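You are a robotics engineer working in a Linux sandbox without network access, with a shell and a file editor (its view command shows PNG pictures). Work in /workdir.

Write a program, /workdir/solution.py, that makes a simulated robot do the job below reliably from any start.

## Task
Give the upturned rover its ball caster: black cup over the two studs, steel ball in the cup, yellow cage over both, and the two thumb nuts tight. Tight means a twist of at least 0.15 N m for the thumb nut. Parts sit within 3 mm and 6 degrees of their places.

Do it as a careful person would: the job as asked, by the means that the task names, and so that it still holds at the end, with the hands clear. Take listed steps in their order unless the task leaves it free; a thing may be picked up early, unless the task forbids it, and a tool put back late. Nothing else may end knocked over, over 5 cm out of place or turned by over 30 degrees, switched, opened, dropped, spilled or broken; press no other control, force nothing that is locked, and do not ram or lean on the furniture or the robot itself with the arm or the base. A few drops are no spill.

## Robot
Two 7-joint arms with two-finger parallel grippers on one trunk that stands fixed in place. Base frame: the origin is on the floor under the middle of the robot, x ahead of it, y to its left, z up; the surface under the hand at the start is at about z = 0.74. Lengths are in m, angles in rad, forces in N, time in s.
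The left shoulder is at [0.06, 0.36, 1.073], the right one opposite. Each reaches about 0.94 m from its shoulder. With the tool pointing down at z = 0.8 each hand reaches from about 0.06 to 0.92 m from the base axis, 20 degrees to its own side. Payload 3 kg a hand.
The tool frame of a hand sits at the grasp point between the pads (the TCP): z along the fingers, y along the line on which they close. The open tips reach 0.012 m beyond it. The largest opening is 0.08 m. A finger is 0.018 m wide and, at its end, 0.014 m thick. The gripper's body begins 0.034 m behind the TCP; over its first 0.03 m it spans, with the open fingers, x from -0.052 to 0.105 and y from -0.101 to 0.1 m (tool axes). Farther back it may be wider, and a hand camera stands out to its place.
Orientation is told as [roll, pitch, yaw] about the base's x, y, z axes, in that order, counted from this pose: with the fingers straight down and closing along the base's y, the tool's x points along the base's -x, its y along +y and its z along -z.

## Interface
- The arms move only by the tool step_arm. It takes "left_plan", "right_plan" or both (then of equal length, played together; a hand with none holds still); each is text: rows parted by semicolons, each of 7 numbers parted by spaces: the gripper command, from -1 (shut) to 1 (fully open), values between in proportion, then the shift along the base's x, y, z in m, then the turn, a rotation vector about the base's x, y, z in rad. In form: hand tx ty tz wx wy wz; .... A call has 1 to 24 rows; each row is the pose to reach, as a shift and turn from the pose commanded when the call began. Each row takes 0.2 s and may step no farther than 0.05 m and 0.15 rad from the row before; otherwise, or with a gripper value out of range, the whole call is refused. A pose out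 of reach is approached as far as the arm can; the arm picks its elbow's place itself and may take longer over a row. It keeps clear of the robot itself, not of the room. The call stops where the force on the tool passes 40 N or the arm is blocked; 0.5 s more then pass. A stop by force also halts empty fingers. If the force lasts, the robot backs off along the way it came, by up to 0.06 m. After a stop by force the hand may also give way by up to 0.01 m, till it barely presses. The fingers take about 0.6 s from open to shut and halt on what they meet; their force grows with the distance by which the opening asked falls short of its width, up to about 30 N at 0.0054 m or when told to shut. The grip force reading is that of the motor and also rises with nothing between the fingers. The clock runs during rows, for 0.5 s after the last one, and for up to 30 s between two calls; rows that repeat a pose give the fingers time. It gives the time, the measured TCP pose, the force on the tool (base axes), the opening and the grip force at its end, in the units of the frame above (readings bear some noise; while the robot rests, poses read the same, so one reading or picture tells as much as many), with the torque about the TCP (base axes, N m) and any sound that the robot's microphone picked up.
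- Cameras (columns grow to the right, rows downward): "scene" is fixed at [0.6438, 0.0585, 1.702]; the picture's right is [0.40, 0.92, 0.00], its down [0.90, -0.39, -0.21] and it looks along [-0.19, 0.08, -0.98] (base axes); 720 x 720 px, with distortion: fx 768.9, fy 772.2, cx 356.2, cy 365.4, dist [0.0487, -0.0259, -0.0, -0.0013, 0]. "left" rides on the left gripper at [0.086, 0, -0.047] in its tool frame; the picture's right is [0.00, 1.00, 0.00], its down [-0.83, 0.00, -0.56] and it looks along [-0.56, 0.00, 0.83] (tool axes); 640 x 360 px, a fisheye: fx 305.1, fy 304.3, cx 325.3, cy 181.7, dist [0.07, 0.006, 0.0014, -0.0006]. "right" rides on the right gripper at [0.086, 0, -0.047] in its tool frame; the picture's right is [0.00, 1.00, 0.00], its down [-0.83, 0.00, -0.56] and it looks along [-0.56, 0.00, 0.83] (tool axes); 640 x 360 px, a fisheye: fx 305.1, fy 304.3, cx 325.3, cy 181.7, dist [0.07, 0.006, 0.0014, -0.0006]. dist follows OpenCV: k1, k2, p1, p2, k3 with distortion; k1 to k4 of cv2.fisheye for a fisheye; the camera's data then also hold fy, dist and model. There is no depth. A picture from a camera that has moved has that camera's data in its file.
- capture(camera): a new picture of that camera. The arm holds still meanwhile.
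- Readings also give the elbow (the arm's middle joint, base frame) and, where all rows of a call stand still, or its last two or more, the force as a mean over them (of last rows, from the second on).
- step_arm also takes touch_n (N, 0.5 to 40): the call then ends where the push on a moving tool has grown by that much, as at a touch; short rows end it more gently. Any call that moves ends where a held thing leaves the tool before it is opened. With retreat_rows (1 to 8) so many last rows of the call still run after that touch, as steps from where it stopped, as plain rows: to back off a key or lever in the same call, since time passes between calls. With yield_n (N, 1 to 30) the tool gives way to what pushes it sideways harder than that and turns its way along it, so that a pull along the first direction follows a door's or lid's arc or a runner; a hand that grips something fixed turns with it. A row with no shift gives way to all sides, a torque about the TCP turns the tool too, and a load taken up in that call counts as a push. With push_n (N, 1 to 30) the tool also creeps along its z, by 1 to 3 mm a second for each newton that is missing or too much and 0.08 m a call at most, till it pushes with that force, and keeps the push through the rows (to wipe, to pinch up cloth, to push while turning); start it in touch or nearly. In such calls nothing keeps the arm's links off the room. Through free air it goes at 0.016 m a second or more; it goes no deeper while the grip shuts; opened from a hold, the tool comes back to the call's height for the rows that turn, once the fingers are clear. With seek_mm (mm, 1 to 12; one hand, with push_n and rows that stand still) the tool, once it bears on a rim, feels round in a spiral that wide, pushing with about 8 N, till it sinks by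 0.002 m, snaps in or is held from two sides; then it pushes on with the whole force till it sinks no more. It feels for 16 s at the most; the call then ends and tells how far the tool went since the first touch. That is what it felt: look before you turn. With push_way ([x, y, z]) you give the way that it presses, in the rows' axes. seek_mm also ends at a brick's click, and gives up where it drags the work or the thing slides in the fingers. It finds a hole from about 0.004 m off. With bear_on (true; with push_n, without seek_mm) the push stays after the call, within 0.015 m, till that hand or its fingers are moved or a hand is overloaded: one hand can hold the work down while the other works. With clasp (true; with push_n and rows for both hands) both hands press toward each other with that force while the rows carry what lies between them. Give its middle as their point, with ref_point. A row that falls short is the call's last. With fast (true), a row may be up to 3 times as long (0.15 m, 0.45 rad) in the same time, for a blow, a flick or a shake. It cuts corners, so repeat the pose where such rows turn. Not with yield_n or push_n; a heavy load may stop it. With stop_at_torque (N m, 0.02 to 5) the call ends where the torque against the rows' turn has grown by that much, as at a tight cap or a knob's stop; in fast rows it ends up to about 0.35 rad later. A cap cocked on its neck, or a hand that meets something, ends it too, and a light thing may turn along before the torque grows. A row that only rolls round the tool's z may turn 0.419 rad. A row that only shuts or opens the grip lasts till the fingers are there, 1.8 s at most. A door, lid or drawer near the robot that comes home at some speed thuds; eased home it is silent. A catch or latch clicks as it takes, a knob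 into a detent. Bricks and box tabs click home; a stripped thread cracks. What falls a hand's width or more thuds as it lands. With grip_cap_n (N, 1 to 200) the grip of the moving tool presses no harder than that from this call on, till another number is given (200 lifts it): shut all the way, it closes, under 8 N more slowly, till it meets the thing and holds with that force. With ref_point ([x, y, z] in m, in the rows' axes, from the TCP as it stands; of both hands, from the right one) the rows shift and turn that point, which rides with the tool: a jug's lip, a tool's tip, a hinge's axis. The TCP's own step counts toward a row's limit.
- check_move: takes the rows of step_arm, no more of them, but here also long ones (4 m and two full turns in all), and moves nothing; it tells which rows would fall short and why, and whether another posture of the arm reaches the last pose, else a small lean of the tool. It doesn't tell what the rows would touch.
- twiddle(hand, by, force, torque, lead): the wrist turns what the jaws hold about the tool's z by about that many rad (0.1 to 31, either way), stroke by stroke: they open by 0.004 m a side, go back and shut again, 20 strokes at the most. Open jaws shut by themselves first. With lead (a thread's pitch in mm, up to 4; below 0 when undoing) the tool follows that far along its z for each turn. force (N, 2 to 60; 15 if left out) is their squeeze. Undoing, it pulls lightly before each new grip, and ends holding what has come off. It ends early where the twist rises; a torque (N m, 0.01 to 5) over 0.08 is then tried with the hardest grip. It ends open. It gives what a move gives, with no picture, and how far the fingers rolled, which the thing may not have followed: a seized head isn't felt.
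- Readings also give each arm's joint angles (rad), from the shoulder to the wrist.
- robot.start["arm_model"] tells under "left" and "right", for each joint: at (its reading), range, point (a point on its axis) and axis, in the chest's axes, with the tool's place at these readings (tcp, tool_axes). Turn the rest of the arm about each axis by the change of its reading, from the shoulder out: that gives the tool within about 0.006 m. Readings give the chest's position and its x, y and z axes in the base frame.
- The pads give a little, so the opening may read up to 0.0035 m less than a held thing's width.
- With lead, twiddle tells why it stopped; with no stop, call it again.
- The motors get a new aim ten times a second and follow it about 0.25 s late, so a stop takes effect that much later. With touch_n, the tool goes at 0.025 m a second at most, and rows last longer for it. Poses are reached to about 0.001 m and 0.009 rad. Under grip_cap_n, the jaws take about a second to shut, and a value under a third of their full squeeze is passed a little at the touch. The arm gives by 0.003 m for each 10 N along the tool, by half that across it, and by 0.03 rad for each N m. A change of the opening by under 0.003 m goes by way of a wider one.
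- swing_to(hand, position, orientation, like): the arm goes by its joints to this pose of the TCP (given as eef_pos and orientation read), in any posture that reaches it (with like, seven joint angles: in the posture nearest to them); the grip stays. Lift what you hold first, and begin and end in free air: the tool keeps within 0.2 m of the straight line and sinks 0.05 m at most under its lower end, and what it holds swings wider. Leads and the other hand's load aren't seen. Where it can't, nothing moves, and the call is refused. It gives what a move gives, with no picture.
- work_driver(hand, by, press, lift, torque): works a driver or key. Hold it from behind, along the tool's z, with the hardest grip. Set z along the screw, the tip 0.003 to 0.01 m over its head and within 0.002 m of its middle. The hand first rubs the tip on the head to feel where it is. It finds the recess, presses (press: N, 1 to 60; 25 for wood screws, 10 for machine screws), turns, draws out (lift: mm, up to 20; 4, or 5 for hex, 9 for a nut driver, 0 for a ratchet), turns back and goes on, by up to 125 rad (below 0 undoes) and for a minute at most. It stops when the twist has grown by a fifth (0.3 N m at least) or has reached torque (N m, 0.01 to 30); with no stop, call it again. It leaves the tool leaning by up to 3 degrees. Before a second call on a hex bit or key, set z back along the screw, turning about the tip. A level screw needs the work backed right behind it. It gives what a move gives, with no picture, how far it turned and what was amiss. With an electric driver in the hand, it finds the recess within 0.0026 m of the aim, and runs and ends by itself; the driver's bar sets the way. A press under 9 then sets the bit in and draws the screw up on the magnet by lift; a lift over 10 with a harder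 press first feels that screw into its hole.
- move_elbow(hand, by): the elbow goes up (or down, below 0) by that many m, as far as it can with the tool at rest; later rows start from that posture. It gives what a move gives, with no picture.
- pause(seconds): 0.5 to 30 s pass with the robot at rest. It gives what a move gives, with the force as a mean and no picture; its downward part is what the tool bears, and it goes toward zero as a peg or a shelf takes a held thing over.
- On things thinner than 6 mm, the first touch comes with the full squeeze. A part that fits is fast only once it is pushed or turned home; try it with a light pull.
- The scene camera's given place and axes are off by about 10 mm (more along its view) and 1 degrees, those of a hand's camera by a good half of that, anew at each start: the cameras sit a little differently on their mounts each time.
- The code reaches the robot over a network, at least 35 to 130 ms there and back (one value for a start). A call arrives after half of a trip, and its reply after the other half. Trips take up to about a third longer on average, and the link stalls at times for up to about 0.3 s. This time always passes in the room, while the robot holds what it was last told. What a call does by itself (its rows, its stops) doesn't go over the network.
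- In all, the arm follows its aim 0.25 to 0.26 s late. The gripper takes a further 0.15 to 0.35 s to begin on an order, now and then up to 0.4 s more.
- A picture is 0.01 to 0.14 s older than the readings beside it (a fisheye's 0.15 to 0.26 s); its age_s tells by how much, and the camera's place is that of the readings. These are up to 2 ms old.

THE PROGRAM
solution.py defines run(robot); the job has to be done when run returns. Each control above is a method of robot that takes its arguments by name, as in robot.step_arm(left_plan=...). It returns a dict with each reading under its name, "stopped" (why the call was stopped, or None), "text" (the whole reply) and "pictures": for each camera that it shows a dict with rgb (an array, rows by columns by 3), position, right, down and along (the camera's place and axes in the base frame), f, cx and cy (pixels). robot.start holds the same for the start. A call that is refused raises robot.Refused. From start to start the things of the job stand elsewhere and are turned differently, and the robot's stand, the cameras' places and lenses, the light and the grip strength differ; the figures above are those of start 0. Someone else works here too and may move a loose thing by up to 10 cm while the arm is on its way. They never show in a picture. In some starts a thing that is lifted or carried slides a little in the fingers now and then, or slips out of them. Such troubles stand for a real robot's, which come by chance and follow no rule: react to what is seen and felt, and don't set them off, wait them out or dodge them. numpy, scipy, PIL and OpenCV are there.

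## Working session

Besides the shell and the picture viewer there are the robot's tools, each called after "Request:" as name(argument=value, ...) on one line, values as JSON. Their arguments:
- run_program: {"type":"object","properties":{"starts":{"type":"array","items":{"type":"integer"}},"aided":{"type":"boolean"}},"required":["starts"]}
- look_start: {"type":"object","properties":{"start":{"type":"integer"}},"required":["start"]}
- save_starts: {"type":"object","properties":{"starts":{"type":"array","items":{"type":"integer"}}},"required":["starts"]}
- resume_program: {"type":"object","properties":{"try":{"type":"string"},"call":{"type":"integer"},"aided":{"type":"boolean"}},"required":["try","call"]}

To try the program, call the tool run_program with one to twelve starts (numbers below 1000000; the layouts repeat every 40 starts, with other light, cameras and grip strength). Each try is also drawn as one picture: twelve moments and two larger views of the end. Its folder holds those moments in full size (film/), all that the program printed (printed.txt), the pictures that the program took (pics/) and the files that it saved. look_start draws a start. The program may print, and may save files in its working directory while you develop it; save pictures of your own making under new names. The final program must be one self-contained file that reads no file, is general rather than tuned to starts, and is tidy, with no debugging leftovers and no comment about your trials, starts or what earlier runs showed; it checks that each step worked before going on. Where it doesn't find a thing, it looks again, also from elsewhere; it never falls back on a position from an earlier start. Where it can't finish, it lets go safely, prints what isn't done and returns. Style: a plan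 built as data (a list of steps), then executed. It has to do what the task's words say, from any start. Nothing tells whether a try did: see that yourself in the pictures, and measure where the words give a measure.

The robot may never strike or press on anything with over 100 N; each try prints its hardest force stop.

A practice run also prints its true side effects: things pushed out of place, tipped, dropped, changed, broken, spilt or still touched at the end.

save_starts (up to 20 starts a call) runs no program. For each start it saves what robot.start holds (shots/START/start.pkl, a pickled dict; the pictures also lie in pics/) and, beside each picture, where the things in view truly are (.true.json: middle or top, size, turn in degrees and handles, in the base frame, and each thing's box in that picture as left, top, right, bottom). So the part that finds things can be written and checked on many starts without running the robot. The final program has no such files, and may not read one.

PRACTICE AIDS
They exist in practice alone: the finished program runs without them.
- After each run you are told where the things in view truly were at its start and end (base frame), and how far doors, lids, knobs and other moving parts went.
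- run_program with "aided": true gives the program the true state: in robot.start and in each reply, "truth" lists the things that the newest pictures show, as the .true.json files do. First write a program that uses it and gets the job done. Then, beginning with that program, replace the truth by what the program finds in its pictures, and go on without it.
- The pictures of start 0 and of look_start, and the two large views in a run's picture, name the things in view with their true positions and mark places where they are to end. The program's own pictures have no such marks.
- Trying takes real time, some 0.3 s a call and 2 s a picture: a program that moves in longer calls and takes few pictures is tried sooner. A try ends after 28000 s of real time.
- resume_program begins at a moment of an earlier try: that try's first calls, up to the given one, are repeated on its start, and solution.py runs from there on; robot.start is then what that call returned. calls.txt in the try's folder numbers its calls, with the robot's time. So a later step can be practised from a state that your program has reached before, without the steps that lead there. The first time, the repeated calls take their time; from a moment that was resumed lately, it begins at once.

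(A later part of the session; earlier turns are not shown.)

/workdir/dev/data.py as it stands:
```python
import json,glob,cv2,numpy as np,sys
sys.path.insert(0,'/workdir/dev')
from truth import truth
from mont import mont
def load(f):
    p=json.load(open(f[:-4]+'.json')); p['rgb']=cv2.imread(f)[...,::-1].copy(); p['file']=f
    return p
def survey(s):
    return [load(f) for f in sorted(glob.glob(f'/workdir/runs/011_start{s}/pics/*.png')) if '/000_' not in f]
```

```bash
cd /workdir && sed -n 371,740p dev/src/f_job.py; cat dev/debug.py
```

```text
    """Take the rover by a motor and slide it over the table."""
    options = []
    for hand in bench.hands:
        for motor in MOTORS:
            for turn in (0.0, np.pi):
                hold = Pose.turned([motor.x, motor.y, MOTOR_HEIGHT - 0.003], turn)
                ends = [(bench.rover.pose @ hold).shifted(part * shift) for part in (0, 1)]
                if all(hand.reaches(end) for end in ends):
                    options.append((sum(awkwardness(hand, end) for end in ends), hand, hold))
    if not options:
        raise Setback("neither hand reaches the rover's motors")
    _, hand, hold = min(options, key=lambda option: option[0])
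    bench.locate_rover(hand)
    pose = bench.rover.pose @ hold
    hand.opening = 2 * MOTOR_HALF_Y + FINGER_PLAY
    hand.move(Pose(at_height(pose.origin, TRAVEL_Z), pose.axes))
    if hand.feel(pose):
        raise Setback("the hand touched something on its way down to the motor")
    hand.set_opening(SHUT)
    if not hand.holds(2 * MOTOR_HALF_Y):
        raise Setback("the fingers missed the rover's motor")
    start, goal = hand.pose.origin, hand.pose.shifted(shift + 0.001 * UP)
    for _ in range(3):
        if not hand.feel(goal, force=25.0):
            break
    travelled = at_height(hand.pose.origin - start, 0.0)
    bench.rover_shift += travelled
    bench.rover.pose = bench.rover.pose.shifted(travelled)
    release(hand)
    bench.locate_rover(hand)


def slide_rover_clear(bench, part=None):
    """Slide the rover to where both studs are within reach, and away from the part if given."""
    hand = bench.nearest_hand(middle(bench.rover))
    bench.take_up(hand)
    ground = bench.wide_ground(hand, middle(bench.rover))
    shift = best_rover_shift(bench.rover, bench.hands, bench.loose, ground, part)
    if shift is None:
        raise Setback("there is no room to slide the rover")
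    if np.linalg.norm(shift) > 0.005:
        slide_rover(bench, shift)


def draw_rover_near(bench):
    for _ in range(3):
        if all(bench.hands_for(name) for name in PLACES):
            return
        slide_rover_clear(bench)
    raise Setback("the rover's studs stay out of reach")


def put_rover_back(bench):
    for _ in range(3):
        if np.linalg.norm(bench.rover_shift) < 0.012:
            return
        slide_rover(bench, -0.9 * bench.rover_shift)
    raise Setback("the rover does not slide back")


# ---------------------------------------------------------------- fitting the parts

IN_HAND = {"cup": np.array([0.002, 0.002, 0.002, 0.03, 0.02, 0.02]),
           "cage": np.array([0.002, 0.002, 0.002, 0.03, 0.02, 0.02]),
           "nut": np.array([0.0005, 0.0002, 0.0005, HELD_STILL, 0.01, HELD_STILL])}
SEATED = {"cup": 0.002, "cage": 0.002, "nut": 0.003, "ball": 0.006}
STROKE = 0.8


def fitting_pose(bench, hand, name, turn):
    """The hand's pose that has the held part in its place."""
    return rolled(bench.place_pose(name), turn) @ hand.grip.inverse()


def fitting_turn(bench, hand, name):
    """The turn of the held part on the rover that suits the wrist and gives the best view."""
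    kind = PLACES[name].kind
    turns = YAWS[::12] if kind != "ball" else YAWS[::6]
    side = -np.sign(PLACES[name].origin[0])
    best_view = bench.rover.pose.axes[:, 0] * side if kind == "nut" else bench.rover.pose.axes[:, 1]
    options = []
    for turn in turns:
        pose = fitting_pose(bench, hand, name, turn)
        if hand.reaches(pose, STROKE if kind == "nut" else 0.0):
            options.append((awkwardness(hand, pose) - pose.axes[:, 0] @ best_view, turn))
    if not options:
        raise Setback(f"the {hand.name} hand does not reach the place of the {name}")
    return min(options)[1]


def measure_grip(hand, view):
    """Find how the part sits in the fingers now."""
    kind = hand.held.kind
    if kind in IN_HAND:
        result = close_fit(Thing(kind, hand.pose @ hand.grip), [view], IN_HAND[kind])
        if result.support >= LEAST_SUPPORT[kind]:
            hand.grip = hand.pose.inverse() @ result.pose


def line_up(bench, hand, name):
    """Hover over the place, measure part and rover together, and give the hand's goal."""
    def goal():
        return fitting_pose(bench, hand, name, turn)

    for _ in range(4):
        turn = fitting_turn(bench, hand, name)
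        hover = Pose(at_height(goal().origin, TRAVEL_Z), goal().axes)
        hand.travel(hover)
        view = hand.look()
        measure_grip(hand, view)
        if not bench.trim_rover(view.without(hand.pose @ hand.grip, SOLIDS[hand.held.kind])):
            if not bench.examine(bench.rover, hand):
                raise Setback("the rover is not where it was")
        elif not hand.misses(Pose(at_height(goal().origin, TRAVEL_Z), goal().axes), 0.006, 0.05):
            return goal()
    raise Setback(f"the {name} does not line up with the rover")


def seat(bench, hand, name):
    """Lower the held part onto its place, feeling for the studs if it stands on them."""
    kind, origin = PLACES[name]
    for _ in range(3):
        goal = line_up(bench, hand, name)
        clear = 0.005 + (0.0 if kind == "ball" else STUD_HEIGHT - origin[2])
        if not hand.feel(goal.shifted(clear * UP)):
            hand.home_in(goal.shifted(clear * UP))
            touched = hand.feel(goal.shifted(-(SEATED[kind] + 0.002) * UP))
            if touched and kind != "ball" and hand.pose.origin[2] > goal.origin[2] + SEATED[kind]:
                hand.play([(SHUT, hand.aim)] * 2, push_n=8, seek_mm=3)
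                hand.aim = hand.pose
            height = hand.pose.origin[2] - goal.origin[2]
            if touched and abs(height) < SEATED[kind]:
                return
            if kind == "nut" and height < -SEATED[kind]:
                raise WrongWayUp(f"the {name} does not take the thread; turning it over")
        print(f"  the {name} stopped {1000 * (hand.pose.origin[2] - goal.origin[2]):.1f} mm "
              "from its seat; lining it up again")
        hand.rise()
    raise Setback(f"the {name} does not go down to its seat")


def shows_in_place(bench, hand, name):
    """Look down on the rover and tell whether the part is in its place."""
    kind = PLACES[name].kind
    view = hand.look()
    if not bench.trim_rover(view):
        bench.locate_rover(hand)
        view = hand.look()
    place = bench.place_pose(name)
    if kind == "ball":
        return ball_shows_in_cup(view, place.origin)
    others = [thing for thing in bench.things() if thing.kind != kind]
    result = fit(Thing(kind, place), [view], LYING, others, reaches=(5, 3, 2, 2))
    return (result.support >= LEAST_SUPPORT[kind] and result.pose.slant < 0.06
            and np.linalg.norm(result.pose.origin - place.origin) < 0.003)


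def fell_into_place(bench, name):
    """Whether a part that was lost is in its place; a nut, yellow on yellow, is felt for."""
    if PLACES[name].kind == "nut":
        return nut_gap(bench, *hover_over_stud(bench, name)) is not None
    hand = bench.hands_for(name)[0]
    bench.take_up(hand)
    hand.travel(hand.vantage(bench.place_pose(name).origin, 0.15))
    return shows_in_place(bench, hand, name)


def install(bench, name):
    """Fit a part and see that it is there; a nut is checked when it is turned."""
    kind = PLACES[name].kind
    if name in bench.fitted:
        return
    draw_rover_near(bench)
    if kind in bench.strayed and fell_into_place(bench, name):
        bench.fitted.append(name)
        return
    hand = fetch(bench, name)
    if kind == "ball":
        centre = hand.grip.to_world(BALL_RADIUS * UP)
        hand.grip = Pose(centre - BALL_RADIUS * UP)
    try:
        seat(bench, hand, name)
    except WrongWayUp:
        turn_over(bench, hand)
        raise
    bench.fitted.append(name)
    release(hand)
    hand.rise()
    if kind != "nut" and not shows_in_place(bench, hand, name):
        bench.fitted.remove(name)
        bench.strayed[kind] = hand.pose.origin
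        raise Setback(f"the {name} does not show in its place")


# ---------------------------------------------------------------- tightening the nuts

NUT_OPENING = 0.032
NUT_GRASP = NUT_SEAT + 0.0145
MOST_STROKES = 34
WANTED_TWIST, LEAST_TWIST = 0.25, 0.19


def twist(hand):
    return hand.reading("wrist_torque")[2]


def regrip(hand, pose):
    """Open, roll back to the pose and shut on the nut again."""
    back = hand.path(pose, ROW_SHIFT, ROW_ROLL)
    stopped = hand.play([(NUT_OPENING, hand.aim), *[(NUT_OPENING, way) for way in back],
                         (NUT_OPENING, pose), (SHUT, pose)])
    if stopped or not hand.holds(2 * NUT_RADIUS):
        raise Setback(f"the fingers do not find the nut ({stopped or 'nothing in them'})")


def run_down(hand, centre):
    """Turn the nut stroke by stroke until it resists."""
    for _ in range(MOST_STROKES):
        regrip(hand, rolled(centre, STROKE))
        stopped = hand.follow(rolled(centre, -STROKE), row_turn=ROW_ROLL, stop_at_torque=0.15)
        if stopped or twist(hand) > 0.12:
            return
    raise Setback("the nut turns without getting tight")


def snug_up(hand, centre):
    """Turn on in small steps and give the twist that the nut then holds against."""
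    regrip(hand, rolled(centre, STROKE - 0.1))
    twists = []
    for angle in np.arange(STROKE - 0.18, -STROKE, -0.08):
        hand.play([(SHUT, rolled(centre, angle))])
        twists.append(twist(hand))
        held = float(np.median(twists[-3:])) if len(twists) >= 3 else 0.0
        if held >= WANTED_TWIST:
            break
    return held


def hover_over_stud(bench, name):
    """Bring a hand over the stud; give it and the pose in which it would turn the nut."""
    hand = min(bench.hands_for(name), key=lambda hand: hand.aim.origin[2])
    bench.take_up(hand)
    hand.rise()
    hand.grip, hand.opening = Pose([0.0, 0.0, NUT_START - NUT_GRASP]), NUT_OPENING
    for _ in range(2):
        turn = fitting_turn(bench, hand, name)
        pose = fitting_pose(bench, hand, name, turn)
        hand.move(Pose(at_height(pose.origin, TRAVEL_Z), pose.axes))
        if bench.trim_rover(hand.look()):
            return hand, fitting_pose(bench, hand, name, turn)
        bench.locate_rover(hand)
    raise Setback("the rover is not where it was")


def nut_gap(bench, hand, centre):
    """Feel with the fingertips how far a nut stands above the cage, if there is one."""
    top = bench.rover.position[2] + NUT_SEAT + NUT_HEIGHT + FINGERTIP
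    hand.move(Pose(at_height(centre.origin, top + 0.014), centre.axes))
    hand.set_opening(0.012)
    touched = hand.feel(Pose(at_height(centre.origin, top - 0.004), centre.axes), force=3.0)
    gap = hand.pose.origin[2] - top
    hand.rise()
    return gap if touched else None


def tighten(bench, name):
    install(bench, name)
    draw_rover_near(bench)
    hand, centre = hover_over_stud(bench, name)
    if hand.feel(centre):
        raise Setback(f"the hand touched something on its way down to the {name}")
    hand.home_in(centre)
    centre = hand.aim
    hand.set_opening(SHUT)
    if hand.width < 2 * NUT_RADIUS - WIDTH_TOLERANCE:
        bench.fitted.remove(name)
        bench.strayed["nut"] = centre.origin
        raise Setback(f"the {name} is not on its stud")
    for _ in range(3):
        run_down(hand, centre)
        held = snug_up(hand, centre)
        if held >= LEAST_TWIST:
            break
    hand.set_opening(NUT_OPENING)
    hand.move(centre)
    gap = nut_gap(bench, hand, centre)
    if gap is None or gap > 0.002 or held < LEAST_TWIST:
        raise Setback(f"the {name} is not tight")
    print(f"  the {name} holds against {held:.2f} N m, {1000 * gap:.1f} mm above the cage")


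# ---------------------------------------------------------------- the job

Step = namedtuple("Step", "what action arguments")
ATTEMPTS = 8


def find_things(bench):
    bench.survey()
    bench.locate_rover()


def clear_hands(bench):
    bench.make_way_for(None)


def make_plan():
    return [
        Step("find the rover and the parts", find_things, ()),
        Step("put the cup over the studs", install, ("cup",)),
        Step("put the ball in the cup", install, ("ball",)),
        Step("put the cage over both", install, ("cage",)),
        Step("put the first nut on its stud", install, ("first nut",)),
        Step("tighten the first nut", tighten, ("first nut",)),
        Step("put the second nut on its stud", install, ("second nut",)),
        Step("tighten the second nut", tighten, ("second nut",)),
    ]


def make_ending():
    """What is done in any case, also when the job could not be finished."""
    return [
        Step("let go", let_go, ()),
        Step("leave the rover where it stood", put_rover_back, ()),
        Step("take the hands away", clear_hands, ()),
    ]


def let_go(bench):
    """Empty both hands without dropping anything, and raise them."""
    for hand in bench.hands:
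        hand.settle()
        hand.aim = hand.pose
        part = hand.held
        if part and hand.holds(hand.held_width):
            set_down(bench, hand, hand.put_back_at)
        elif part:
            bench.strayed[part.kind], hand.held = hand.pose.origin, None
        if hand.opening == SHUT:
            release(hand)
        hand.rise()


def carry_out(bench, step):
    """Try a step till it has worked; tell whether it has."""
    print(step.what)
    for attempt in range(ATTEMPTS):
        try:
            if attempt:
                let_go(bench)
            step.action(bench, *step.arguments)
            return True
        except (Setback, bench.robot.Refused) as setback:
            print(f"  {setback}")
    return False


def run(robot):
    bench = Bench(robot)
    left_to_do = make_plan()
    while left_to_do and carry_out(bench, left_to_do[0]):
        left_to_do.pop(0)
    left_to_do += [step for step in make_ending() if not carry_out(bench, step)]
    if left_to_do:
        print("Not done: " + "; ".join(step.what for step in left_to_do))
    else:
        print("The caster is fitted and both nuts are tight.")


# ======== dev wrapper
import sys as _sys, time as _time, builtins as _b
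_logf=open('log.txt','w')
def _p(*a): _b.print(*a,file=_logf,flush=True)
def print(*a):
    _p(*a)
    if str(a[0]).startswith(('  ','Not done','The caster')): _b.print(*a)
np.set_printoptions(precision=4, suppress=True, linewidth=200)
_NAME={'rover':'upturned rover','cup':'caster cup','cage':'caster cage','nut':'thumb nut','ball':'steel ball'}
class _Spy:
    def __init__(s, robot):
        s._r=robot; s.start=robot.start; s.Refused=robot.Refused; s.n=0; s.t=0; s.truth=robot.start.get('truth') or []; s.log=open('calls_log.txt','w'); s.seen={}
    def __getattr__(s,k):
        f=getattr(s._r,k)
        def g(**kw):
            s.n+=1; r=f(**kw); s.t=r.get('t',s.t)
            if r.get('truth'): s.truth=r['truth']
            h='left' if 'left_plan' in kw else 'right' if 'right_plan' in kw else None
            extra=[l for l in r['text'].split('\n') if l and not l.startswith(('left_','right_','chest','t:')) and 'joints allow' not in l] if k!='capture' else ''
            o={a:b for a,b in kw.items() if not a.endswith('plan')}
            line=f"#{s.n} t={s.t} {k} {o} "
            if h: line+=f"{h} rows={kw[h+'_plan'].count(';')+1} p={r[h+'_eef_pos']} o={r[h+'_orientation']} F={r[h+'_force']} T={r[h+'_wrist_torque']} w={r[h+'_grip_width']} "
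            s.log.write(line+str(extra)+'\n'); s.log.flush()
            if extra and not (r.get('stopped') and 'touch' in str(r['stopped']) and len(extra)==1): _p('    ',f'#{s.n} t={s.t}',str(extra)[:260])
            if k=='capture':
                for p in r['pictures'].values(): p['tag']=f"{int(s.t):03d}{kw['camera'][0]}"
            return r
        return g
_spy=None; _fits=[]
_fit=fit
def fit(thing,views,spread,others=(),**kw):
    r=_fit(thing,views,spread,others,**kw)
    _note(thing,views,spread,others,kw,r,_sys._getframe(1).f_code.co_name,_sys._getframe(2).f_code.co_name); return r
def _note(thing,views,spread,others,kw,r,who,who2):
    T=[t for t in _spy.truth if t['name']==_NAME[thing.kind] and 'foot_top_z' in t]; e=''
    if T:
        def err(t):
            p=Pose.turned(t['centre'],np.radians(t.get('yaw',0)))
            o=at_height(p.to_world([0,-.056,0]),.79) if thing.kind=='rover' else at_height(p.origin,t['foot_top_z'][0])
            return (r.pose.origin-o)*1000
        e=' err '+str(np.round(min(map(err,T),key=np.linalg.norm),1))
    _p(f"      fit {who2}/{who} {thing.kind} {[v.lens.get('tag') for v in views]} sup {r.support:.2f} at {r.pose.origin} yaw {r.pose.yaw:.3f} sl {r.pose.slant:.3f} moved {np.round(1000*(r.pose.origin-thing.position),1)}{e}"+(f" mount {views[0].mount.error}" if 'apparent' in kw else ''))
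    _fits.append(dict(who=who,who2=who2,kind=thing.kind,pose=(thing.pose.origin,thing.pose.axes),out=(r.pose.origin,r.pose.axes),sup=r.support,spread=spread,kw={k:v for k,v in kw.items() if k!='apparent'},
        others=[(o.kind,o.pose.origin,o.pose.axes) for o in others],truth=T,
        views=[(v.lens.get('tag'),np.array(v.lens['position']),v.mount.error.copy(),np.packbits(v.usable)) for v in views]))
    return r
_fb=fit_ball
def fit_ball(thing,views):
    r=_fb(thing,views)
    if len(views)>1:
        T=[t for t in _spy.truth if t['name']=='steel ball']
        _p(f"      ball {[v.lens.get('tag') for v in views]} sup {r.support:.2f} at {r.pose.origin} moved {np.round(1000*(r.pose.origin-thing.position),1)} err {T and np.round(1000*(r.pose.origin+BALL_RADIUS*UP-T[0]['centre']),1)}")
    return r
_cf=close_fit
def close_fit(thing,views,spread,others=()):
    global fit
    keep,fit=fit,_fit
    try: r=_cf(thing,views,spread,others)
    finally: fit=keep
    _note(thing,views,spread,others,{},r,_sys._getframe(1).f_code.co_name,_sys._getframe(2).f_code.co_name); return r
_bg=best_grasp
def best_grasp(part,hands,placers,surroundings,*a,**kw):
    g=_bg(part,hands,placers,surroundings,*a,**kw)
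    if g and len(hands)==2: _p(f"    grasp #{_spy.n} {part.kind} {g.hand.name} cost {g.cost:.1f} crowd {surroundings.crowding(g.pose):.1f} yaw {g.pose.yaw:.2f} lean {-np.arcsin(g.pose.axes[2,0]):.2f} direct {g.direct}")
    return g
_sd=best_set_down
def best_set_down(*a):
    p=_sd(*a); _p('    set down at',p and p.origin); return p
_rs=best_rover_shift
def best_rover_shift(*a):
    p=_rs(*a); _p('    rover shift',p); return p
_co=carry_out
def carry_out(bench,step):
    _p(f'== #{_spy.n} t={_spy.t}'); return _co(bench,step)
_run=run
def run(robot):
    global _spy
    import pickle,gzip
    _spy=_Spy(robot)
    try: _run(_spy)
    finally:
        pickle.dump(_fits,gzip.open('fits.pkl.gz','wb')); _p('end',_spy.n,_spy.t)
```

Request:
run_program(starts=[4,9,13,10,16,17,18,19], aided=true)

```text
start 4: the program ran to its end; ended at 655 s after 386 calls; force stops 0; side effects: none; picture: runs/020_start4/film.png
truly, at the start (base frame, m): upturned rover middle [0.566, -0.069, 0.787], turned 6.0 degrees; caster cup middle [0.663, 0.218, 0.757], turned -90.0 degrees; steel ball middle [0.713, -0.054, 0.753], turned 79.0 degrees; caster cage middle [0.562, 0.182, 0.763], turned -83.0 degrees; thumb nut middle [0.622, 0.062, 0.751], turned 60.0 degrees; thumb nut middle [0.49, 0.077, 0.746], turned -109.0 degrees; caster parts board middle [0.615, 0.178, 0.745], turned -90.0 degrees; forty-tooth gear middle [0.78, 0.129, 0.747], turned -126.0 degrees; twenty-four-tooth gear middle [0.78, 0.07, 0.747], turned -50.0 degrees; fifteen-hole beam middle [0.778, 0.284, 0.749], turned -88.0 degrees; gears tray middle [0.81, 0.07, 0.76], turned -90.0 degrees; eleven-hole beam middle [0.806, 0.29, 0.749], turned -91.0 degrees; twenty-tooth gear middle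 [0.84, 0.129, 0.747], turned -111.0 degrees; eject button middle [0.741, 0.521, 1.014], slid to -0.0 (shut 0.0, open 0.002); beams tray middle [0.82, 0.29, 0.76], turned -90.0 degrees; thirty-six-tooth gear middle [0.78, 0.011, 0.747], turned -78.0 degrees
truly, at the end (base frame, m): upturned rover middle [0.567, -0.077, 0.787], turned 6.0 degrees; caster cup middle [0.574, -0.133, 0.802], turned -174.0 degrees; steel ball middle [0.574, -0.133, 0.822], turned 25.0 degrees; caster cage middle [0.574, -0.133, 0.814], turned 6.0 degrees; thumb nut middle [0.625, -0.127, 0.808], turned 57.0 degrees; thumb nut middle [0.521, -0.138, 0.808], turned -55.0 degrees; main mouse middle [0.616, 0.574, 0.761], turned -48.0 degrees; hard mouse pad middle [0.587, 0.593, 0.741], turned -87.0 degrees; main mouse second button middle [0.646, 0.581, 0.767], slid to -0.0 (shut 0.0, open 0.001)
truly, parts that move: eject button slides from 0 (shut) to 2 (open) mm: -0 at the start, -0 to -0 on the way, -0 at the end; main mouse main button slides from 0 (shut) to 1 (open) mm: -0 at the start, -0 to -0 on the way, -0 at the end; main mouse wheel turns from 0 (shut) to 360 (open) degrees: -0 at the start, -0 to -0 on the way, -0 at the end; main mouse second button slides from 0 (shut) to 1 (open) mm: -0 at the start, -0 to -0 on the way, -0 at the end
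  the cage is not where it was
  the first nut holds against 0.30 N m, 0.1 mm above the cage
  the second nut holds against 0.28 N m, -0.1 mm above the cage
The caster is fitted and both nuts are tight.

start 9: the program ran to its end; ended at 813 s after 440 calls; force stops 0; side effects: none; picture: runs/020_start9/film.png
truly, at the start (base frame, m): upturned rover middle [0.745, -0.165, 0.787], turned 45.0 degrees; caster cup middle [0.774, 0.16, 0.757], turned 99.0 degrees; steel ball middle [0.695, 0.004, 0.753], turned -171.0 degrees; caster cage middle [0.698, 0.2, 0.763], turned -90.0 degrees; thumb nut middle [0.874, 0.146, 0.746], turned -75.0 degrees; thumb nut middle [0.614, 0.097, 0.746], turned 71.0 degrees; caster parts board middle [0.74, 0.16, 0.745], turned -90.0 degrees; eject button middle [0.891, 0.471, 1.014], slid to -0.0 (shut 0.0, open 0.002); memory stick middle [0.884, 0.334, 0.744], turned -70.0 degrees; fifteen-hole beam middle [0.928, 0.234, 0.749], turned -88.0 degrees
truly, at the end (base frame, m): upturned rover middle [0.746, -0.164, 0.787], turned 42.0 degrees; caster cup middle [0.784, -0.206, 0.802], turned -138.0 degrees; steel ball middle [0.784, -0.206, 0.822], turned -130.0 degrees; caster cage middle [0.784, -0.206, 0.814], turned 42.0 degrees; thumb nut middle [0.822, -0.171, 0.808], turned -143.0 degrees; thumb nut middle [0.744, -0.241, 0.808], turned -27.0 degrees
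truly, parts that move: eject button slides from 0 (shut) to 2 (open) mm: -0 at the start, -0 to -0 on the way, -0 at the end
  the ball is not where it was
  the cage does not come to rest on the table
  the cage does not come to rest on the table
  the first nut holds against 0.34 N m, 0.0 mm above the cage
  the second nut holds against 0.25 N m, -0.1 mm above the cage
The caster is fitted and both nuts are tight.

start 13: the program ran to its end; ended at 655 s after 375 calls; force stops 0; side effects: none; picture: runs/020_start13/film.png
truly, at the start (base frame, m): upturned rover middle [0.725, -0.155, 0.787], turned -92.0 degrees; caster cup middle [0.783, 0.108, 0.757], turned -96.0 degrees; steel ball middle [0.787, 0.031, 0.758], turned 130.0 degrees; caster cage middle [0.694, 0.142, 0.763], turned -90.0 degrees; thumb nut middle [0.688, -0.005, 0.751], turned -118.0 degrees; thumb nut middle [0.606, 0.082, 0.746], turned -153.0 degrees; caster parts board middle [0.736, 0.102, 0.745], turned -90.0 degrees
truly, at the end (base frame, m): upturned rover middle [0.723, -0.154, 0.787], turned -93.0 degrees; caster cup middle [0.668, -0.152, 0.802], turned -92.0 degrees; steel ball middle [0.668, -0.152, 0.822], turned -163.0 degrees; caster cage middle [0.668, -0.152, 0.814], turned -92.0 degrees; thumb nut middle [0.67, -0.1, 0.808], turned -147.0 degrees; thumb nut middle [0.665, -0.203, 0.808], turned -49.0 degrees
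  the first nut holds against 0.36 N m, 0.0 mm above the cage
  the nut is not where it was
  the second nut holds against 0.27 N m, -0.2 mm above the cage
The caster is fitted and both nuts are tight.

start 10: the program ran to its end; ended at 269 s after 173 calls; force stops 0; side effects: none; picture: runs/020_start10/film.png
truly, at the start (base frame, m): upturned rover middle [0.69, -0.197, 0.787], turned 92.0 degrees; caster cup middle [0.688, 0.159, 0.757], turned -90.0 degrees; steel ball middle [0.543, -0.055, 0.753], turned 116.0 degrees; caster cage middle [0.598, 0.158, 0.763], turned -90.0 degrees; thumb nut middle [0.547, -0.187, 0.746], turned -111.0 degrees; thumb nut middle [0.65, -0.058, 0.746], turned 118.0 degrees; caster parts board middle [0.64, 0.119, 0.745], turned -90.0 degrees; nine-hole beam middle [0.81, -0.41, 0.745], turned -28.0 degrees; thirty-six-tooth gear middle [0.84, -0.49, 0.743], turned -90.0 degrees; forty-tooth gear middle [0.83, 0.029, 0.747], turned -126.0 degrees; twenty-four-tooth gear middle [0.83, -0.03, 0.747], turned -50.0 degrees
truly, at the end (base frame, m): upturned rover middle [0.69, -0.197, 0.787], turned 92.0 degrees; caster cup middle [0.584, 0.342, 0.752], turned 0.0 degrees; steel ball middle [0.543, -0.055, 0.753], turned 116.0 degrees; caster cage middle [0.598, 0.158, 0.763], turned -90.0 degrees; thumb nut middle [0.547, -0.187, 0.746], turned -111.0 degrees; thumb nut middle [0.65, -0.058, 0.746], turned 118.0 degrees; programming lead plug middle [0.782, 0.519, 0.968], turned -90.0 degrees; hard mouse pad middle [0.637, 0.493, 0.741], turned -87.0 degrees; main mouse middle [0.666, 0.474, 0.761], turned -48.0 degrees; main mouse main button middle [0.676, 0.503, 0.767], slid to -0.0 (shut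 0.0, open 0.001); main mouse second button middle [0.696, 0.481, 0.767], slid to -0.0 (shut 0.0, open 0.001)
truly, parts that move: main mouse main button slides from 0 (shut) to 1 (open) mm: -0 at the start, -0 to -0 on the way, -0 at the end; main mouse second button slides from 0 (shut) to 1 (open) mm: -0 at the start, -0 to -0 on the way, -0 at the end; main mouse wheel turns from 0 (shut) to 360 (open) degrees: -0 at the start, -0 to -0 on the way, -0 at the end; tower power button slides from 0 (shut) to 2 (open) mm: -0 at the start, -0 to -0 on the way, -0 at the end
  there is no free spot to hand the cup on
  there is no free spot to hand the cup on
  there is no free spot to hand the cup on
  there is no free spot to hand the cup on
  there is no free spot to hand the cup on
  there is no free spot to hand the cup on
  there is no free spot to hand the cup on
  there is no free spot to hand the cup on
Not done: put the cup over the studs; put the ball in the cup; put the cage over both; put the first nut on its stud; tighten the first nut; put the second nut on its stud; tighten the second nut

start 16: the program ran to its end; ended at 641 s after 411 calls; force stops 0; side effects: none; picture: runs/020_start16/film.png
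truly, at the start (base frame, m): upturned rover middle [0.632, -0.167, 0.787], turned 100.0 degrees; caster cup middle [0.755, 0.224, 0.752], turned 87.0 degrees; steel ball middle [0.505, 0.207, 0.753], turned -43.0 degrees; caster cage middle [0.651, 0.233, 0.763], turned 4.0 degrees; thumb nut middle [0.588, -0.013, 0.746], turned 121.0 degrees; thumb nut middle [0.652, -0.006, 0.746], turned -101.0 degrees; caster parts board middle [0.64, 0.21, 0.745], turned -90.0 degrees; eject button middle [0.791, 0.521, 1.014], slid to -0.0 (shut 0.0, open 0.002)
truly, at the end (base frame, m): upturned rover middle [0.632, -0.167, 0.787], turned 100.0 degrees; caster cup middle [0.688, -0.156, 0.802], turned 101.0 degrees; steel ball middle [0.688, -0.156, 0.822], turned 30.0 degrees; caster cage middle [0.688, -0.156, 0.814], turned 100.0 degrees; thumb nut middle [0.597, -0.009, 0.752], turned 117.0 degrees; thumb nut middle [0.676, -0.006, 0.752], turned -80.0 degrees
truly, parts that move: eject button slides from 0 (shut) to 2 (open) mm: -0 at the start, -0 to -0 on the way, -0 at the end
  the ball stopped 8.8 mm from its seat; lining it up again
  the ball stopped 8.3 mm from its seat; lining it up again
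  the nut slipped out
  the nut slipped out
  the nut is not where it was
  the nut is not where it was
  the nut is not where it was
  the nut is not where it was
  the nut is not where it was
  the nut is not where it was
Not done: put the first nut on its stud; tighten the first nut; put the second nut on its stud; tighten the second nut

start 17: the program ran to its end; ended at 732 s after 374 calls; force stops 0; side effects: none; picture: runs/020_start17/film.png
truly, at the start (base frame, m): upturned rover middle [0.691, -0.193, 0.787], turned -76.0 degrees; caster cup middle [0.714, 0.279, 0.757], turned -93.0 degrees; steel ball middle [0.596, 0.189, 0.758], turned 175.0 degrees; caster cage middle [0.624, 0.284, 0.763], turned -93.0 degrees; thumb nut middle [0.642, 0.062, 0.746], turned -101.0 degrees; thumb nut middle [0.716, -0.003, 0.746], turned -158.0 degrees; caster parts board middle [0.664, 0.242, 0.745], turned -93.0 degrees; nine-hole beam middle [0.86, -0.31, 0.745], turned -28.0 degrees; forty-tooth gear middle [0.88, 0.129, 0.747], turned -126.0 degrees; fifteen-hole beam middle [0.878, 0.284, 0.749], turned -88.0 degrees; twenty-four-tooth gear middle [0.88, 0.07, 0.747], turned -50.0 degrees; eject button middle [0.841, 0.521, 1.014], slid to -0.0 (shut 0.0, open 0.002); thirty-six-tooth gear middle [0.89, -0.39, 0.743], turned -90.0 degrees; model wheel middle [0.894, -0.15, 0.755], turned -58.0 degrees; gears tray middle [0.91, 0.07, 0.76], turned -90.0 degrees; eleven-hole beam middle [0.906, 0.29, 0.749], turned -91.0 degrees
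truly, at the end (base frame, m): upturned rover middle [0.683, -0.188, 0.787], turned -81.0 degrees; caster cup middle [0.628, -0.197, 0.802], turned 99.0 degrees; steel ball middle [0.628, -0.197, 0.822], turned -176.0 degrees; caster cage middle [0.627, -0.198, 0.814], turned -81.0 degrees; thumb nut middle [0.635, -0.248, 0.808], turned -160.0 degrees; thumb nut middle [0.62, -0.145, 0.808], turned -138.0 degrees
truly, parts that move: eject button slides from 0 (shut) to 2 (open) mm: -0 at the start, -0 to -0 on the way, -0 at the end; main mouse second button slides from 0 (shut) to 1 (open) mm: -0 at the start, -0 to -0 on the way, -0 at the end; tower power button slides from 0 (shut) to 2 (open) mm: -0 at the start, -0 to -0 on the way, -0 at the end; main mouse wheel turns from 0 (shut) to 360 (open) degrees: -0 at the start, -0 to -0 on the way, -0 at the end; top drawer slides from 0 (shut) to 380 (open) mm: 0 at the start, 0 to 0 on the way, 0 at the end
  the first nut holds against 0.26 N m, 0.1 mm above the cage
  the nut slipped out
  the second nut holds against 0.30 N m, -0.0 mm above the cage
The caster is fitted and both nuts are tight.

start 18: the program ran to its end; ended at 562 s after 312 calls; force stops 0; side effects: none; picture: runs/020_start18/film.png
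truly, at the start (base frame, m): upturned rover middle [0.582, -0.136, 0.787], turned -157.0 degrees; caster cup middle [0.646, 0.201, 0.757], turned -91.0 degrees; steel ball middle [0.671, 0.094, 0.758], turned 148.0 degrees; caster cage middle [0.556, 0.203, 0.763], turned -91.0 degrees; thumb nut middle [0.472, 0.09, 0.746], turned 134.0 degrees; thumb nut middle [0.472, 0.281, 0.746], turned 8.0 degrees; caster parts board middle [0.598, 0.162, 0.745], turned -91.0 degrees; nine-hole beam middle [0.76, -0.36, 0.745], turned -28.0 degrees; fifteen-hole beam middle [0.778, 0.234, 0.749], turned -88.0 degrees; memory stick middle [0.734, 0.334, 0.744], turned -70.0 degrees; forty-tooth gear middle [0.78, 0.079, 0.747], turned -126.0 degrees; model wheel middle [0.794, -0.2, 0.755], turned -58.0 degrees; twenty-four-tooth gear middle [0.78, 0.02, 0.747], turned -50.0 degrees; eleven-hole beam middle [0.806, 0.24, 0.749], turned -91.0 degrees; wheels tray middle [0.82, -0.2, 0.76], turned -90.0 degrees; beams tray middle [0.82, 0.24, 0.76], turned -90.0 degrees
truly, at the end (base frame, m): upturned rover middle [0.584, -0.132, 0.787], turned -160.0 degrees; caster cup middle [0.565, -0.079, 0.802], turned -160.0 degrees; steel ball middle [0.565, -0.079, 0.822], turned 4.0 degrees; caster cage middle [0.565, -0.079, 0.814], turned -160.0 degrees; thumb nut middle [0.614, -0.061, 0.808], turned -48.0 degrees; thumb nut middle [0.516, -0.096, 0.808], turned 177.0 degrees; main mouse middle [0.616, 0.524, 0.761], turned -48.0 degrees; hard mouse pad middle [0.587, 0.543, 0.741], turned -87.0 degrees; main mouse second button middle [0.646, 0.531, 0.767], slid to -0.0 (shut 0.0, open 0.001); tower power button middle [0.741, 0.53, 0.854], slid to -0.0 (shut 0.0, open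 0.002)
truly, parts that move: main mouse main button slides from 0 (shut) to 1 (open) mm: -0 at the start, -0 to -0 on the way, -0 at the end; main mouse wheel turns from 0 (shut) to 360 (open) degrees: -0 at the start, -0 to -0 on the way, -0 at the end; main mouse second button slides from 0 (shut) to 1 (open) mm: -0 at the start, -0 to -0 on the way, -0 at the end; tower power button slides from 0 (shut) to 2 (open) mm: -0 at the start, -0 to -0 on the way, -0 at the end; disc tray slides from 0 (shut) to 140 (open) mm: 0 at the start, 0 to 0 on the way, 0 at the end
  the cup is not where it was
  the first nut holds against 0.34 N m, 0.0 mm above the cage
  the second nut holds against 0.27 N m, 0.1 mm above the cage
The caster is fitted and both nuts are tight.

start 19: the program ran to its end; ended at 549 s after 317 calls; force stops 0; side effects: none; picture: runs/020_start19/film.png
truly, at the start (base frame, m): upturned rover middle [0.698, -0.017, 0.787], turned 151.0 degrees; caster cup middle [0.704, 0.307, 0.757], turned -54.0 degrees; steel ball middle [0.807, 0.317, 0.753], turned -75.0 degrees; caster cage middle [0.574, 0.252, 0.758], turned 92.0 degrees; thumb nut middle [0.701, 0.177, 0.751], turned -123.0 degrees; thumb nut middle [0.76, 0.197, 0.751], turned 13.0 degrees; caster parts board middle [0.69, 0.26, 0.745], turned -90.0 degrees
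truly, at the end (base frame, m): upturned rover middle [0.695, -0.017, 0.787], turned 153.0 degrees; caster cup middle [0.72, 0.033, 0.802], turned -27.0 degrees; steel ball middle [0.72, 0.033, 0.822], turned 168.0 degrees; caster cage middle [0.72, 0.033, 0.814], turned -27.0 degrees; thumb nut middle [0.767, 0.009, 0.808], turned -122.0 degrees; thumb nut middle [0.674, 0.056, 0.808], turned 58.0 degrees
  the first nut holds against 0.37 N m, 0.1 mm above the cage
  the hand touched something beside the nut; choosing another grasp
  the second nut holds against 0.28 N m, 0.0 mm above the cage
The caster is fitted and both nuts are tight.
```

```bash
cd /workdir && cat dev/lg.sh; dev/lg.sh 020_start10 230 | head -60; ls runs/020_start10/pics | head -60
```

```text
#!/bin/bash
# compact log
sed -e 's/the force on the tool changed by as much as was asked.*/touch/' -e 's/the commanded pose.*//' -e 's/ sl 0.000//' -e 's/  */ /g' /workdir/runs/$1/log.txt | grep -v 'ground/recognise\|calibrate/recognise' | cut -c1-${2:-170}
== #0 t=0
find the rover and the parts
 fit take_up/calibrate rover ['012r', '016r', '021r', '025r'] sup 0.78 at [ 0.7445 -0.1959 0.79 ] yaw 1.600 moved [ 0.2 -4.6 -0. ] err [-1.5 -0.8 -0. ] mount [-0.0006 0.0001 0.0025 -0.0155 -0.0091 -0.0029]
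 fit recognise/recognise rover ['029r'] sup 0.82 at [ 0.7446 -0.196 0.79 ] yaw 1.601 moved [-4.3 1.4 0. ] err [-1.4 -0.9 0. ]
== #18 t=29.8
put the cup over the studs
 fit take_up/calibrate cage ['037l', '041l', '045l', '049l'] sup 1.00 at [0.5974 0.1591 0.7456] yaw 1.576 moved [ 0.5 -4.2 3.1] err [-0.6 1.1 0.6] mount [-0.003 0.0045 -0.0018 -0.0015 0.0138 0.005 ]
 fit recognise/recognise cup ['053l'] sup 0.96 at [0.6873 0.1596 0.7459] yaw 1.577 moved [-0.2 0.9 3.4] err [-0.7 0.6 0.9]
 fit recognise/recognise cage ['053l'] sup 0.99 at [0.5969 0.159 0.7445] yaw 1.576 moved [0.3 0.9 2. ] err [-1.1 1. -0.5]
 fit recognise/recognise nut ['053l'] sup 0.76 at [ 0.6493 -0.0575 0.7397] yaw -0.000 moved [ 0.2 -3.2 -2.8] err [-0.7 0.5 -0.3]
 grasp #34 cup left cost 4.0 crowd 0.0 yaw -1.56 lean 0.00 direct False
 fit recognise/recognise cage ['058l'] sup 0.98 at [0.5973 0.1589 0.7456] yaw 1.575 moved [ 0.1 -0.6 3.1] err [-0.7 0.9 0.6]
 fit recognise/recognise nut ['058l'] sup 0.72 at [ 0.5463 -0.186 0.7409] yaw -0.000 moved [-0.1 -1.4 -1.6] err [-0.7 1. 0.9]
 fit recognise/recognise nut ['058l'] sup 0.76 at [ 0.6492 -0.0571 0.7414] yaw -0.000 moved [ 0.4 -0.5 -1.1] err [-0.8 0.9 1.4]
 set down at [0.5891 0.2901 0.7625]
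 fit fetch/pick cup ['053l', '067l'] sup 0.91 at [0.6873 0.1596 0.7458] yaw 1.576 moved [-0. -0. -0.1] err [-0.7 0.6 0.8]
 #49 t=83.5 ["stopped in row 6 (left hand): touch
 fit recognise/recognise cup ['088l'] sup 0.95 at [0.5881 0.2896 0.741 ] yaw -3.140 moved [ 0.6 0.8 -1.5] err [-0.9 0.6 1. ]
 fit recognise/recognise cage ['088l'] sup 0.95 at [0.5976 0.1578 0.7435] yaw 1.575 moved [-0.1 0.2 1. ] err [-0.4 -0.2 -1.5]
 grasp #54 cup left cost 12.8 crowd 3.0 yaw 1.57 lean -0.00 direct False
 fit recognise/recognise cage ['092l'] sup 0.97 at [0.5984 0.1588 0.7434] yaw 1.576 moved [0.3 0.1 0.9] err [ 0.4 0.8 -1.6]
 set down at [0.6487 0.3488 0.7625]
 fit fetch/pick cup ['088l', '102l'] sup 0.92 at [0.5883 0.2896 0.7405] yaw 3.140 moved [ 0.2 0.1 -0.5] err [-0.7 0.6 0.5]
 #68 t=116.0 ["stopped in row 6 (left hand): touch
 fit recognise/recognise cup ['123l'] sup 0.95 at [0.6483 0.3482 0.7407] yaw -3.139 moved [ 0.5 1.4 -1.8] err [-0.7 0.2 0.7]
 fit recognise/recognise cage ['123l'] sup 0.90 at [0.5972 0.1574 0.7432] yaw 1.576 moved [ 0.9 -0.3 0.7] err [-0.8 -0.6 -1.8]
 grasp #73 cup left cost 22.1 crowd 8.0 yaw 1.57 lean -0.20 direct False
 fit recognise/recognise cage ['127l'] sup 0.99 at [0.5981 0.1587 0.7431] yaw 1.574 moved [ 0.3 -0.1 0.6] err [ 0.1 0.7 -1.9]
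 set down at [0.5831 0.2875 0.7642]
 fit fetch/pick cup ['123l', '137l'] sup 0.85 at [0.6485 0.3481 0.7402] yaw -3.141 moved [ 0.2 -0.1 -0.5] err [-0.5 0.1 0.2]
 #87 t=151.3 ["stopped in row 5 (left hand): touch
 fit recognise/recognise cup ['159l'] sup 0.93 at [0.5826 0.2876 0.7409] yaw -3.139 moved [ 0.1 0.7 -1.6] err [-1.4 0.6 0.9]
 fit recognise/recognise cage ['159l'] sup 0.97 at [0.5975 0.1577 0.7434] yaw 1.575 moved [-0.6 0.2 0.9] err [-0.5 -0.3 -1.6]
 grasp #92 cup left cost 20.3 crowd 2.9 yaw 1.57 lean -0.00 direct False
 fit recognise/recognise cage ['162l'] sup 0.97 at [0.5984 0.1588 0.7431] yaw 1.575 moved [ 0.3 -0.1 0.6] err [ 0.4 0.8 -1.9]
 set down at [0.5827 0.3424 0.7625]
 fit fetch/pick cup ['159l', '172l'] sup 0.92 at [0.5829 0.2875 0.7403] yaw 3.141 moved [ 0.2 -0.1 -0.6] err [-1.1 0.5 0.3]
 #106 t=186.2 ["stopped in row 6 (left hand): touch
 fit recognise/recognise cup ['193l'] sup 0.93 at [0.5834 0.3425 0.7409] yaw -3.137 moved [ 0.1 0.1 -1.6] err [-0.6 0.5 0.9]
 fit recognise/recognise cage ['193l'] sup 0.93 at [0.5977 0.1565 0.7423] yaw 1.575 moved [-0.5 -1.1 -0.2] err [-0.3 -1.5 -2.7]
 grasp #111 cup left cost 29.6 crowd 8.3 yaw 1.58 lean 0.00 direct False
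 fit recognise/recognise cage ['197l'] sup 0.97 at [0.599 0.1587 0.7419] yaw 1.579 moved [ 1.3 -2.4 -0.6] err [ 1. 0.7 -3.1]
 set down at None
 there is no free spot to hand the cup on
 fit recognise/recognise cup ['203l'] sup 0.96 at [0.5837 0.3427 0.7408] yaw -3.137 moved [-0.1 0.4 -1.7] err [-0.3 0.7 0.8]
 fit recognise/recognise cage ['203l'] sup 0.92 at [0.598 0.1566 0.7423] yaw 1.576 moved [-0.1 -0.9 -0.2] err [-0. -1.4 -2.7]
 grasp #119 cup left cost 14.3 crowd 8.4 yaw 1.58 lean 0.00 direct False
 fit recognise/recognise cage ['206l'] sup 0.95 at [0.5989 0.1583 0.7424] yaw 1.579 moved [ 1. -2.3 -0.1] err [ 0.9 0.3 -2.6]
 set down at None
 there is no free spot to hand the cup on
 fit recognise/recognise cup ['212l'] sup 0.97 at [0.5837 0.3427 0.7409] yaw -3.137 moved [ 0.2 0.2 -1.6] err [-0.3 0.7 0.9]
 fit recognise/recognise cage ['212l'] sup 0.93 at [0.5979 0.1569 0.7426] yaw 1.576 moved [-0.3 -0.9 0.1] err [-0.1 -1.1 -2.4]
 grasp #127 cup left cost 14.3 crowd 8.4 yaw 1.58 lean -0.00 direct False
 fit recognise/recognise cage ['216l'] sup 0.94 at [0.5992 0.1582 0.7421] yaw 1.579 moved [ 1.2 -2.3 -0.4] err [ 1.2 0.2 -2.9]
 set down at None
 there is no free spot to hand the cup on
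 fit recognise/recognise cup ['221l'] sup 0.93 at [0.5838 0.3425 0.741 ] yaw -3.137 moved [ 0.1 0.1 -1.5] err [-0.2 0.5 1. ]
 fit recognise/recognise cage ['221l'] sup 0.93 at [0.5979 0.157 0.7429] yaw 1.575 moved [-0.1 -0.6 0.4] err [-0.1 -1. -2.1]
 grasp #135 cup left cost 14.2 crowd 8.3 yaw 1.58 lean -0.00 direct False
 fit recognise/recognise cage ['225l'] sup 0.98 at [0.5991 0.1586 0.7422] yaw 1.578 moved [ 1.1 -2.3 -0.3] err [ 1.1 0.6 -2.8]
000_left.json
000_left.png
000_right.json
000_right.png
000_scene.json
000_scene.png
003_scene.json
003_scene.png
007_right.json
007_right.png
011_right.json
011_right.png
014_right.json
014_right.png
018_right.json
018_right.png
022_right.json
022_right.png
027_left.json
027_left.png
030_left.json
030_left.png
034_left.json
034_left.png
038_left.json
038_left.png
041_left.json
041_left.png
046_left.json
046_left.png
051_left.json
051_left.png
067_left.json
067_left.png
070_left.json
070_left.png
076_left.json
076_left.png
091_left.json
091_left.png
094_left.json
094_left.png
099_left.json
099_left.png
114_left.json
114_left.png
117_left.json
117_left.png
122_left.json
122_left.png
136_left.json
136_left.png
140_left.json
140_left.png
145_left.json
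145_left.png
148_left.json
148_left.png
154_left.json
154_left.png
```

View /workdir/runs/020_start10/film.png

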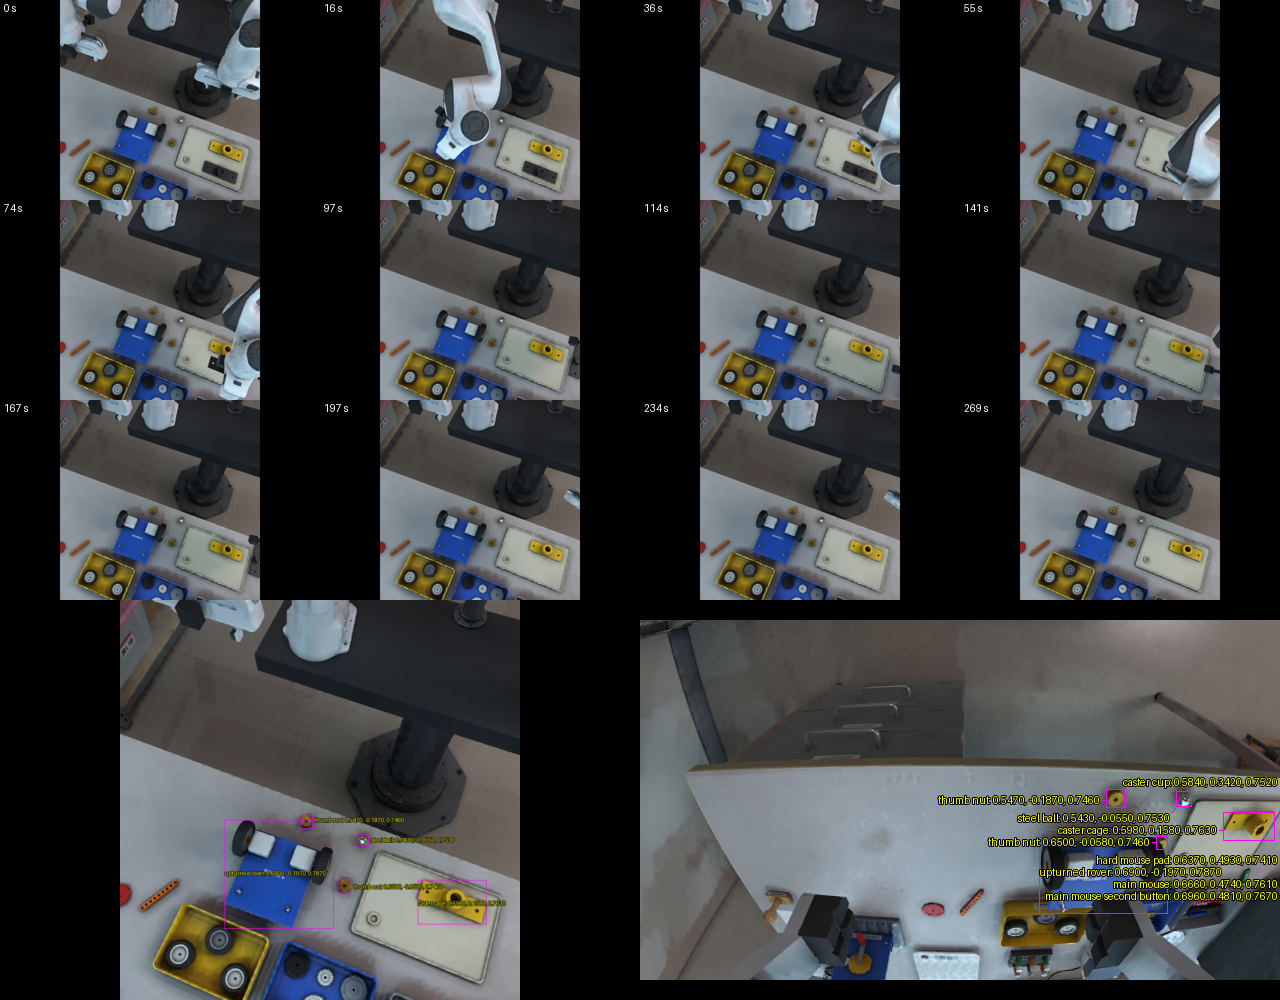

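```bash
cd /workdir/dev && cat load.py fv.py; ls; grep -n "capture" ../runs/020_start10/calls_log.txt | head -20; cat ../runs/020_start10/calls.txt | sed -n 30,40p
```

```text
import sys,glob
sys.path.insert(0,'/workdir/dev')
from data import *
import pickle,time
for f in sorted(glob.glob('/workdir/dev/src/*.py')): exec(compile(open(f).read(),f,'exec'))
np.set_printoptions(precision=4,suppress=True,linewidth=200)
def draw(view,things,others=(),scale=2,reach=2):
    im=cv2.resize(view.rgb[...,::-1].astype(np.uint8),None,fx=scale,fy=scale,interpolation=cv2.INTER_CUBIC)
    im[cv2.resize(view.usable,None,fx=scale,fy=scale,interpolation=cv2.INTER_NEAREST)==0]//=2
    for t in things:
        eye=view.pose.origin; m=outlines_of(t.kind,t.pose.to_local(eye)); X=t.pose.to_world(m.points)
        u=view.project(X); ok=view.shows(u)&in_sight(X,eye,[t,*others])
        e=find_edges(t,view,others,reach)
        for q in u[ok]: cv2.circle(im,tuple(np.rint((q+.5)*scale-.5).astype(int).tolist()),1,(0,0,255),-1)
        for q in e.pixels: im[int(round((q[1]+.5)*scale-.5)),int(round((q[0]+.5)*scale-.5))]=(0,255,0)
    return im
from load import *
import gzip
def fits(run): return pickle.load(gzip.open(f'/workdir/runs/{run}/fits.pkl.gz'))
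def getview(run,v):
    tag,pos,err,bits=v
    cam={'l':'left','r':'right','s':'scene'}[tag[-1]]
    L=sorted(f for f in glob.glob(f'/workdir/runs/{run}/pics/*_{cam}.json') )
    d=[np.linalg.norm(np.array(json.load(open(f))['position'])-pos) for f in L]
    best=(0,load(L[int(np.argmin(d))][:-5]+'.png'))
    m=Mount(); m.error=err.copy(); m.calibrated=True
    V=View(best[1],m); V.usable=np.unpackbits(bits)[:V.usable.size].reshape(V.usable.shape)
    return V
def case(run,f):
    views=[getview(run,v) for v in f['views']]
    if f["who"]=="calibrate":
        for v in views[1:]: v.mount=views[0].mount
    return Thing(f['kind'],Pose(*f['pose'])),views,[Thing(k,Pose(o,a)) for k,o,a in f['others']]
def truepose(f):
    def tp(t):
        p=Pose.turned(t['centre'],np.radians(t.get('yaw',0)))
        return Pose(at_height(p.to_world([0,-.056,0]),.79) if f['kind']=='rover' else at_height(p.origin,t['foot_top_z'][0]),p.axes)
    return min(map(tp,f['truth']),key=lambda p:np.linalg.norm(p.origin-f['pose'][0])) if f['truth'] else None
def crop(view,thing,others=(),half=60,scale=4,over=True):
    im=draw(view,[thing] if over else [],others,scale)
    c=view.project(thing.position+0.01*UP)*scale
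    M=np.float32([[1,0,half*scale-c[0]],[0,1,half*scale-c[1]]])
    return cv2.warpAffine(im,M,(2*half*scale,2*half*scale))
ba0.py
ball.pkl
build.sh
collect_survey.py
data.py
debug.py
dims.pkl
dims.py
dims2.py
dims3.py
ed.py
exp_drop.py
fv.py
lg.sh
lib0.py
load.py
m1.png
m2.png
mont.py
o1.txt
o2.txt
preset.sh
src
src_bak_016
t1.py
t10.py
t11.py
t12.py
t13.py
t14.py
t15.py
t16.py
t17.py
t2.py
t3.py
t4.py
t5.py
t6.py
t7.py
t8.py
t9.py
tab.py
truth.py
3:#3 t=4.8 capture {'camera': 'scene'} 
6:#6 t=12.3 capture {'camera': 'right'} 
9:#9 t=16.4 capture {'camera': 'right'} 
12:#12 t=21.0 capture {'camera': 'right'} 
15:#15 t=25.4 capture {'camera': 'right'} 
18:#18 t=29.8 capture {'camera': 'right'} 
22:#22 t=37.5 capture {'camera': 'left'} 
25:#25 t=41.1 capture {'camera': 'left'} 
28:#28 t=45.4 capture {'camera': 'left'} 
31:#31 t=49.5 capture {'camera': 'left'} 
34:#34 t=53.7 capture {'camera': 'left'} 
38:#38 t=58.8 capture {'camera': 'left'} 
42:#42 t=67.8 capture {'camera': 'left'} 
54:#54 t=88.8 capture {'camera': 'left'} 
57:#57 t=92.2 capture {'camera': 'left'} 
61:#61 t=102.2 capture {'camera': 'left'} 
73:#73 t=123.4 capture {'camera': 'left'} 
76:#76 t=127.2 capture {'camera': 'left'} 
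80:#80 t=137.5 capture {'camera': 'left'} 
92:#92 t=159.1 capture {'camera': 'left'} 
30 49.5 s pause
31 49.6 s capture
32 52.6 s step_arm
33 53.7 s pause
34 53.8 s capture
35 55.3 s step_arm
36 57.6 s step_arm
37 58.8 s pause
38 58.9 s capture
39 62.9 s step_arm
40 66.7 s step_arm
```

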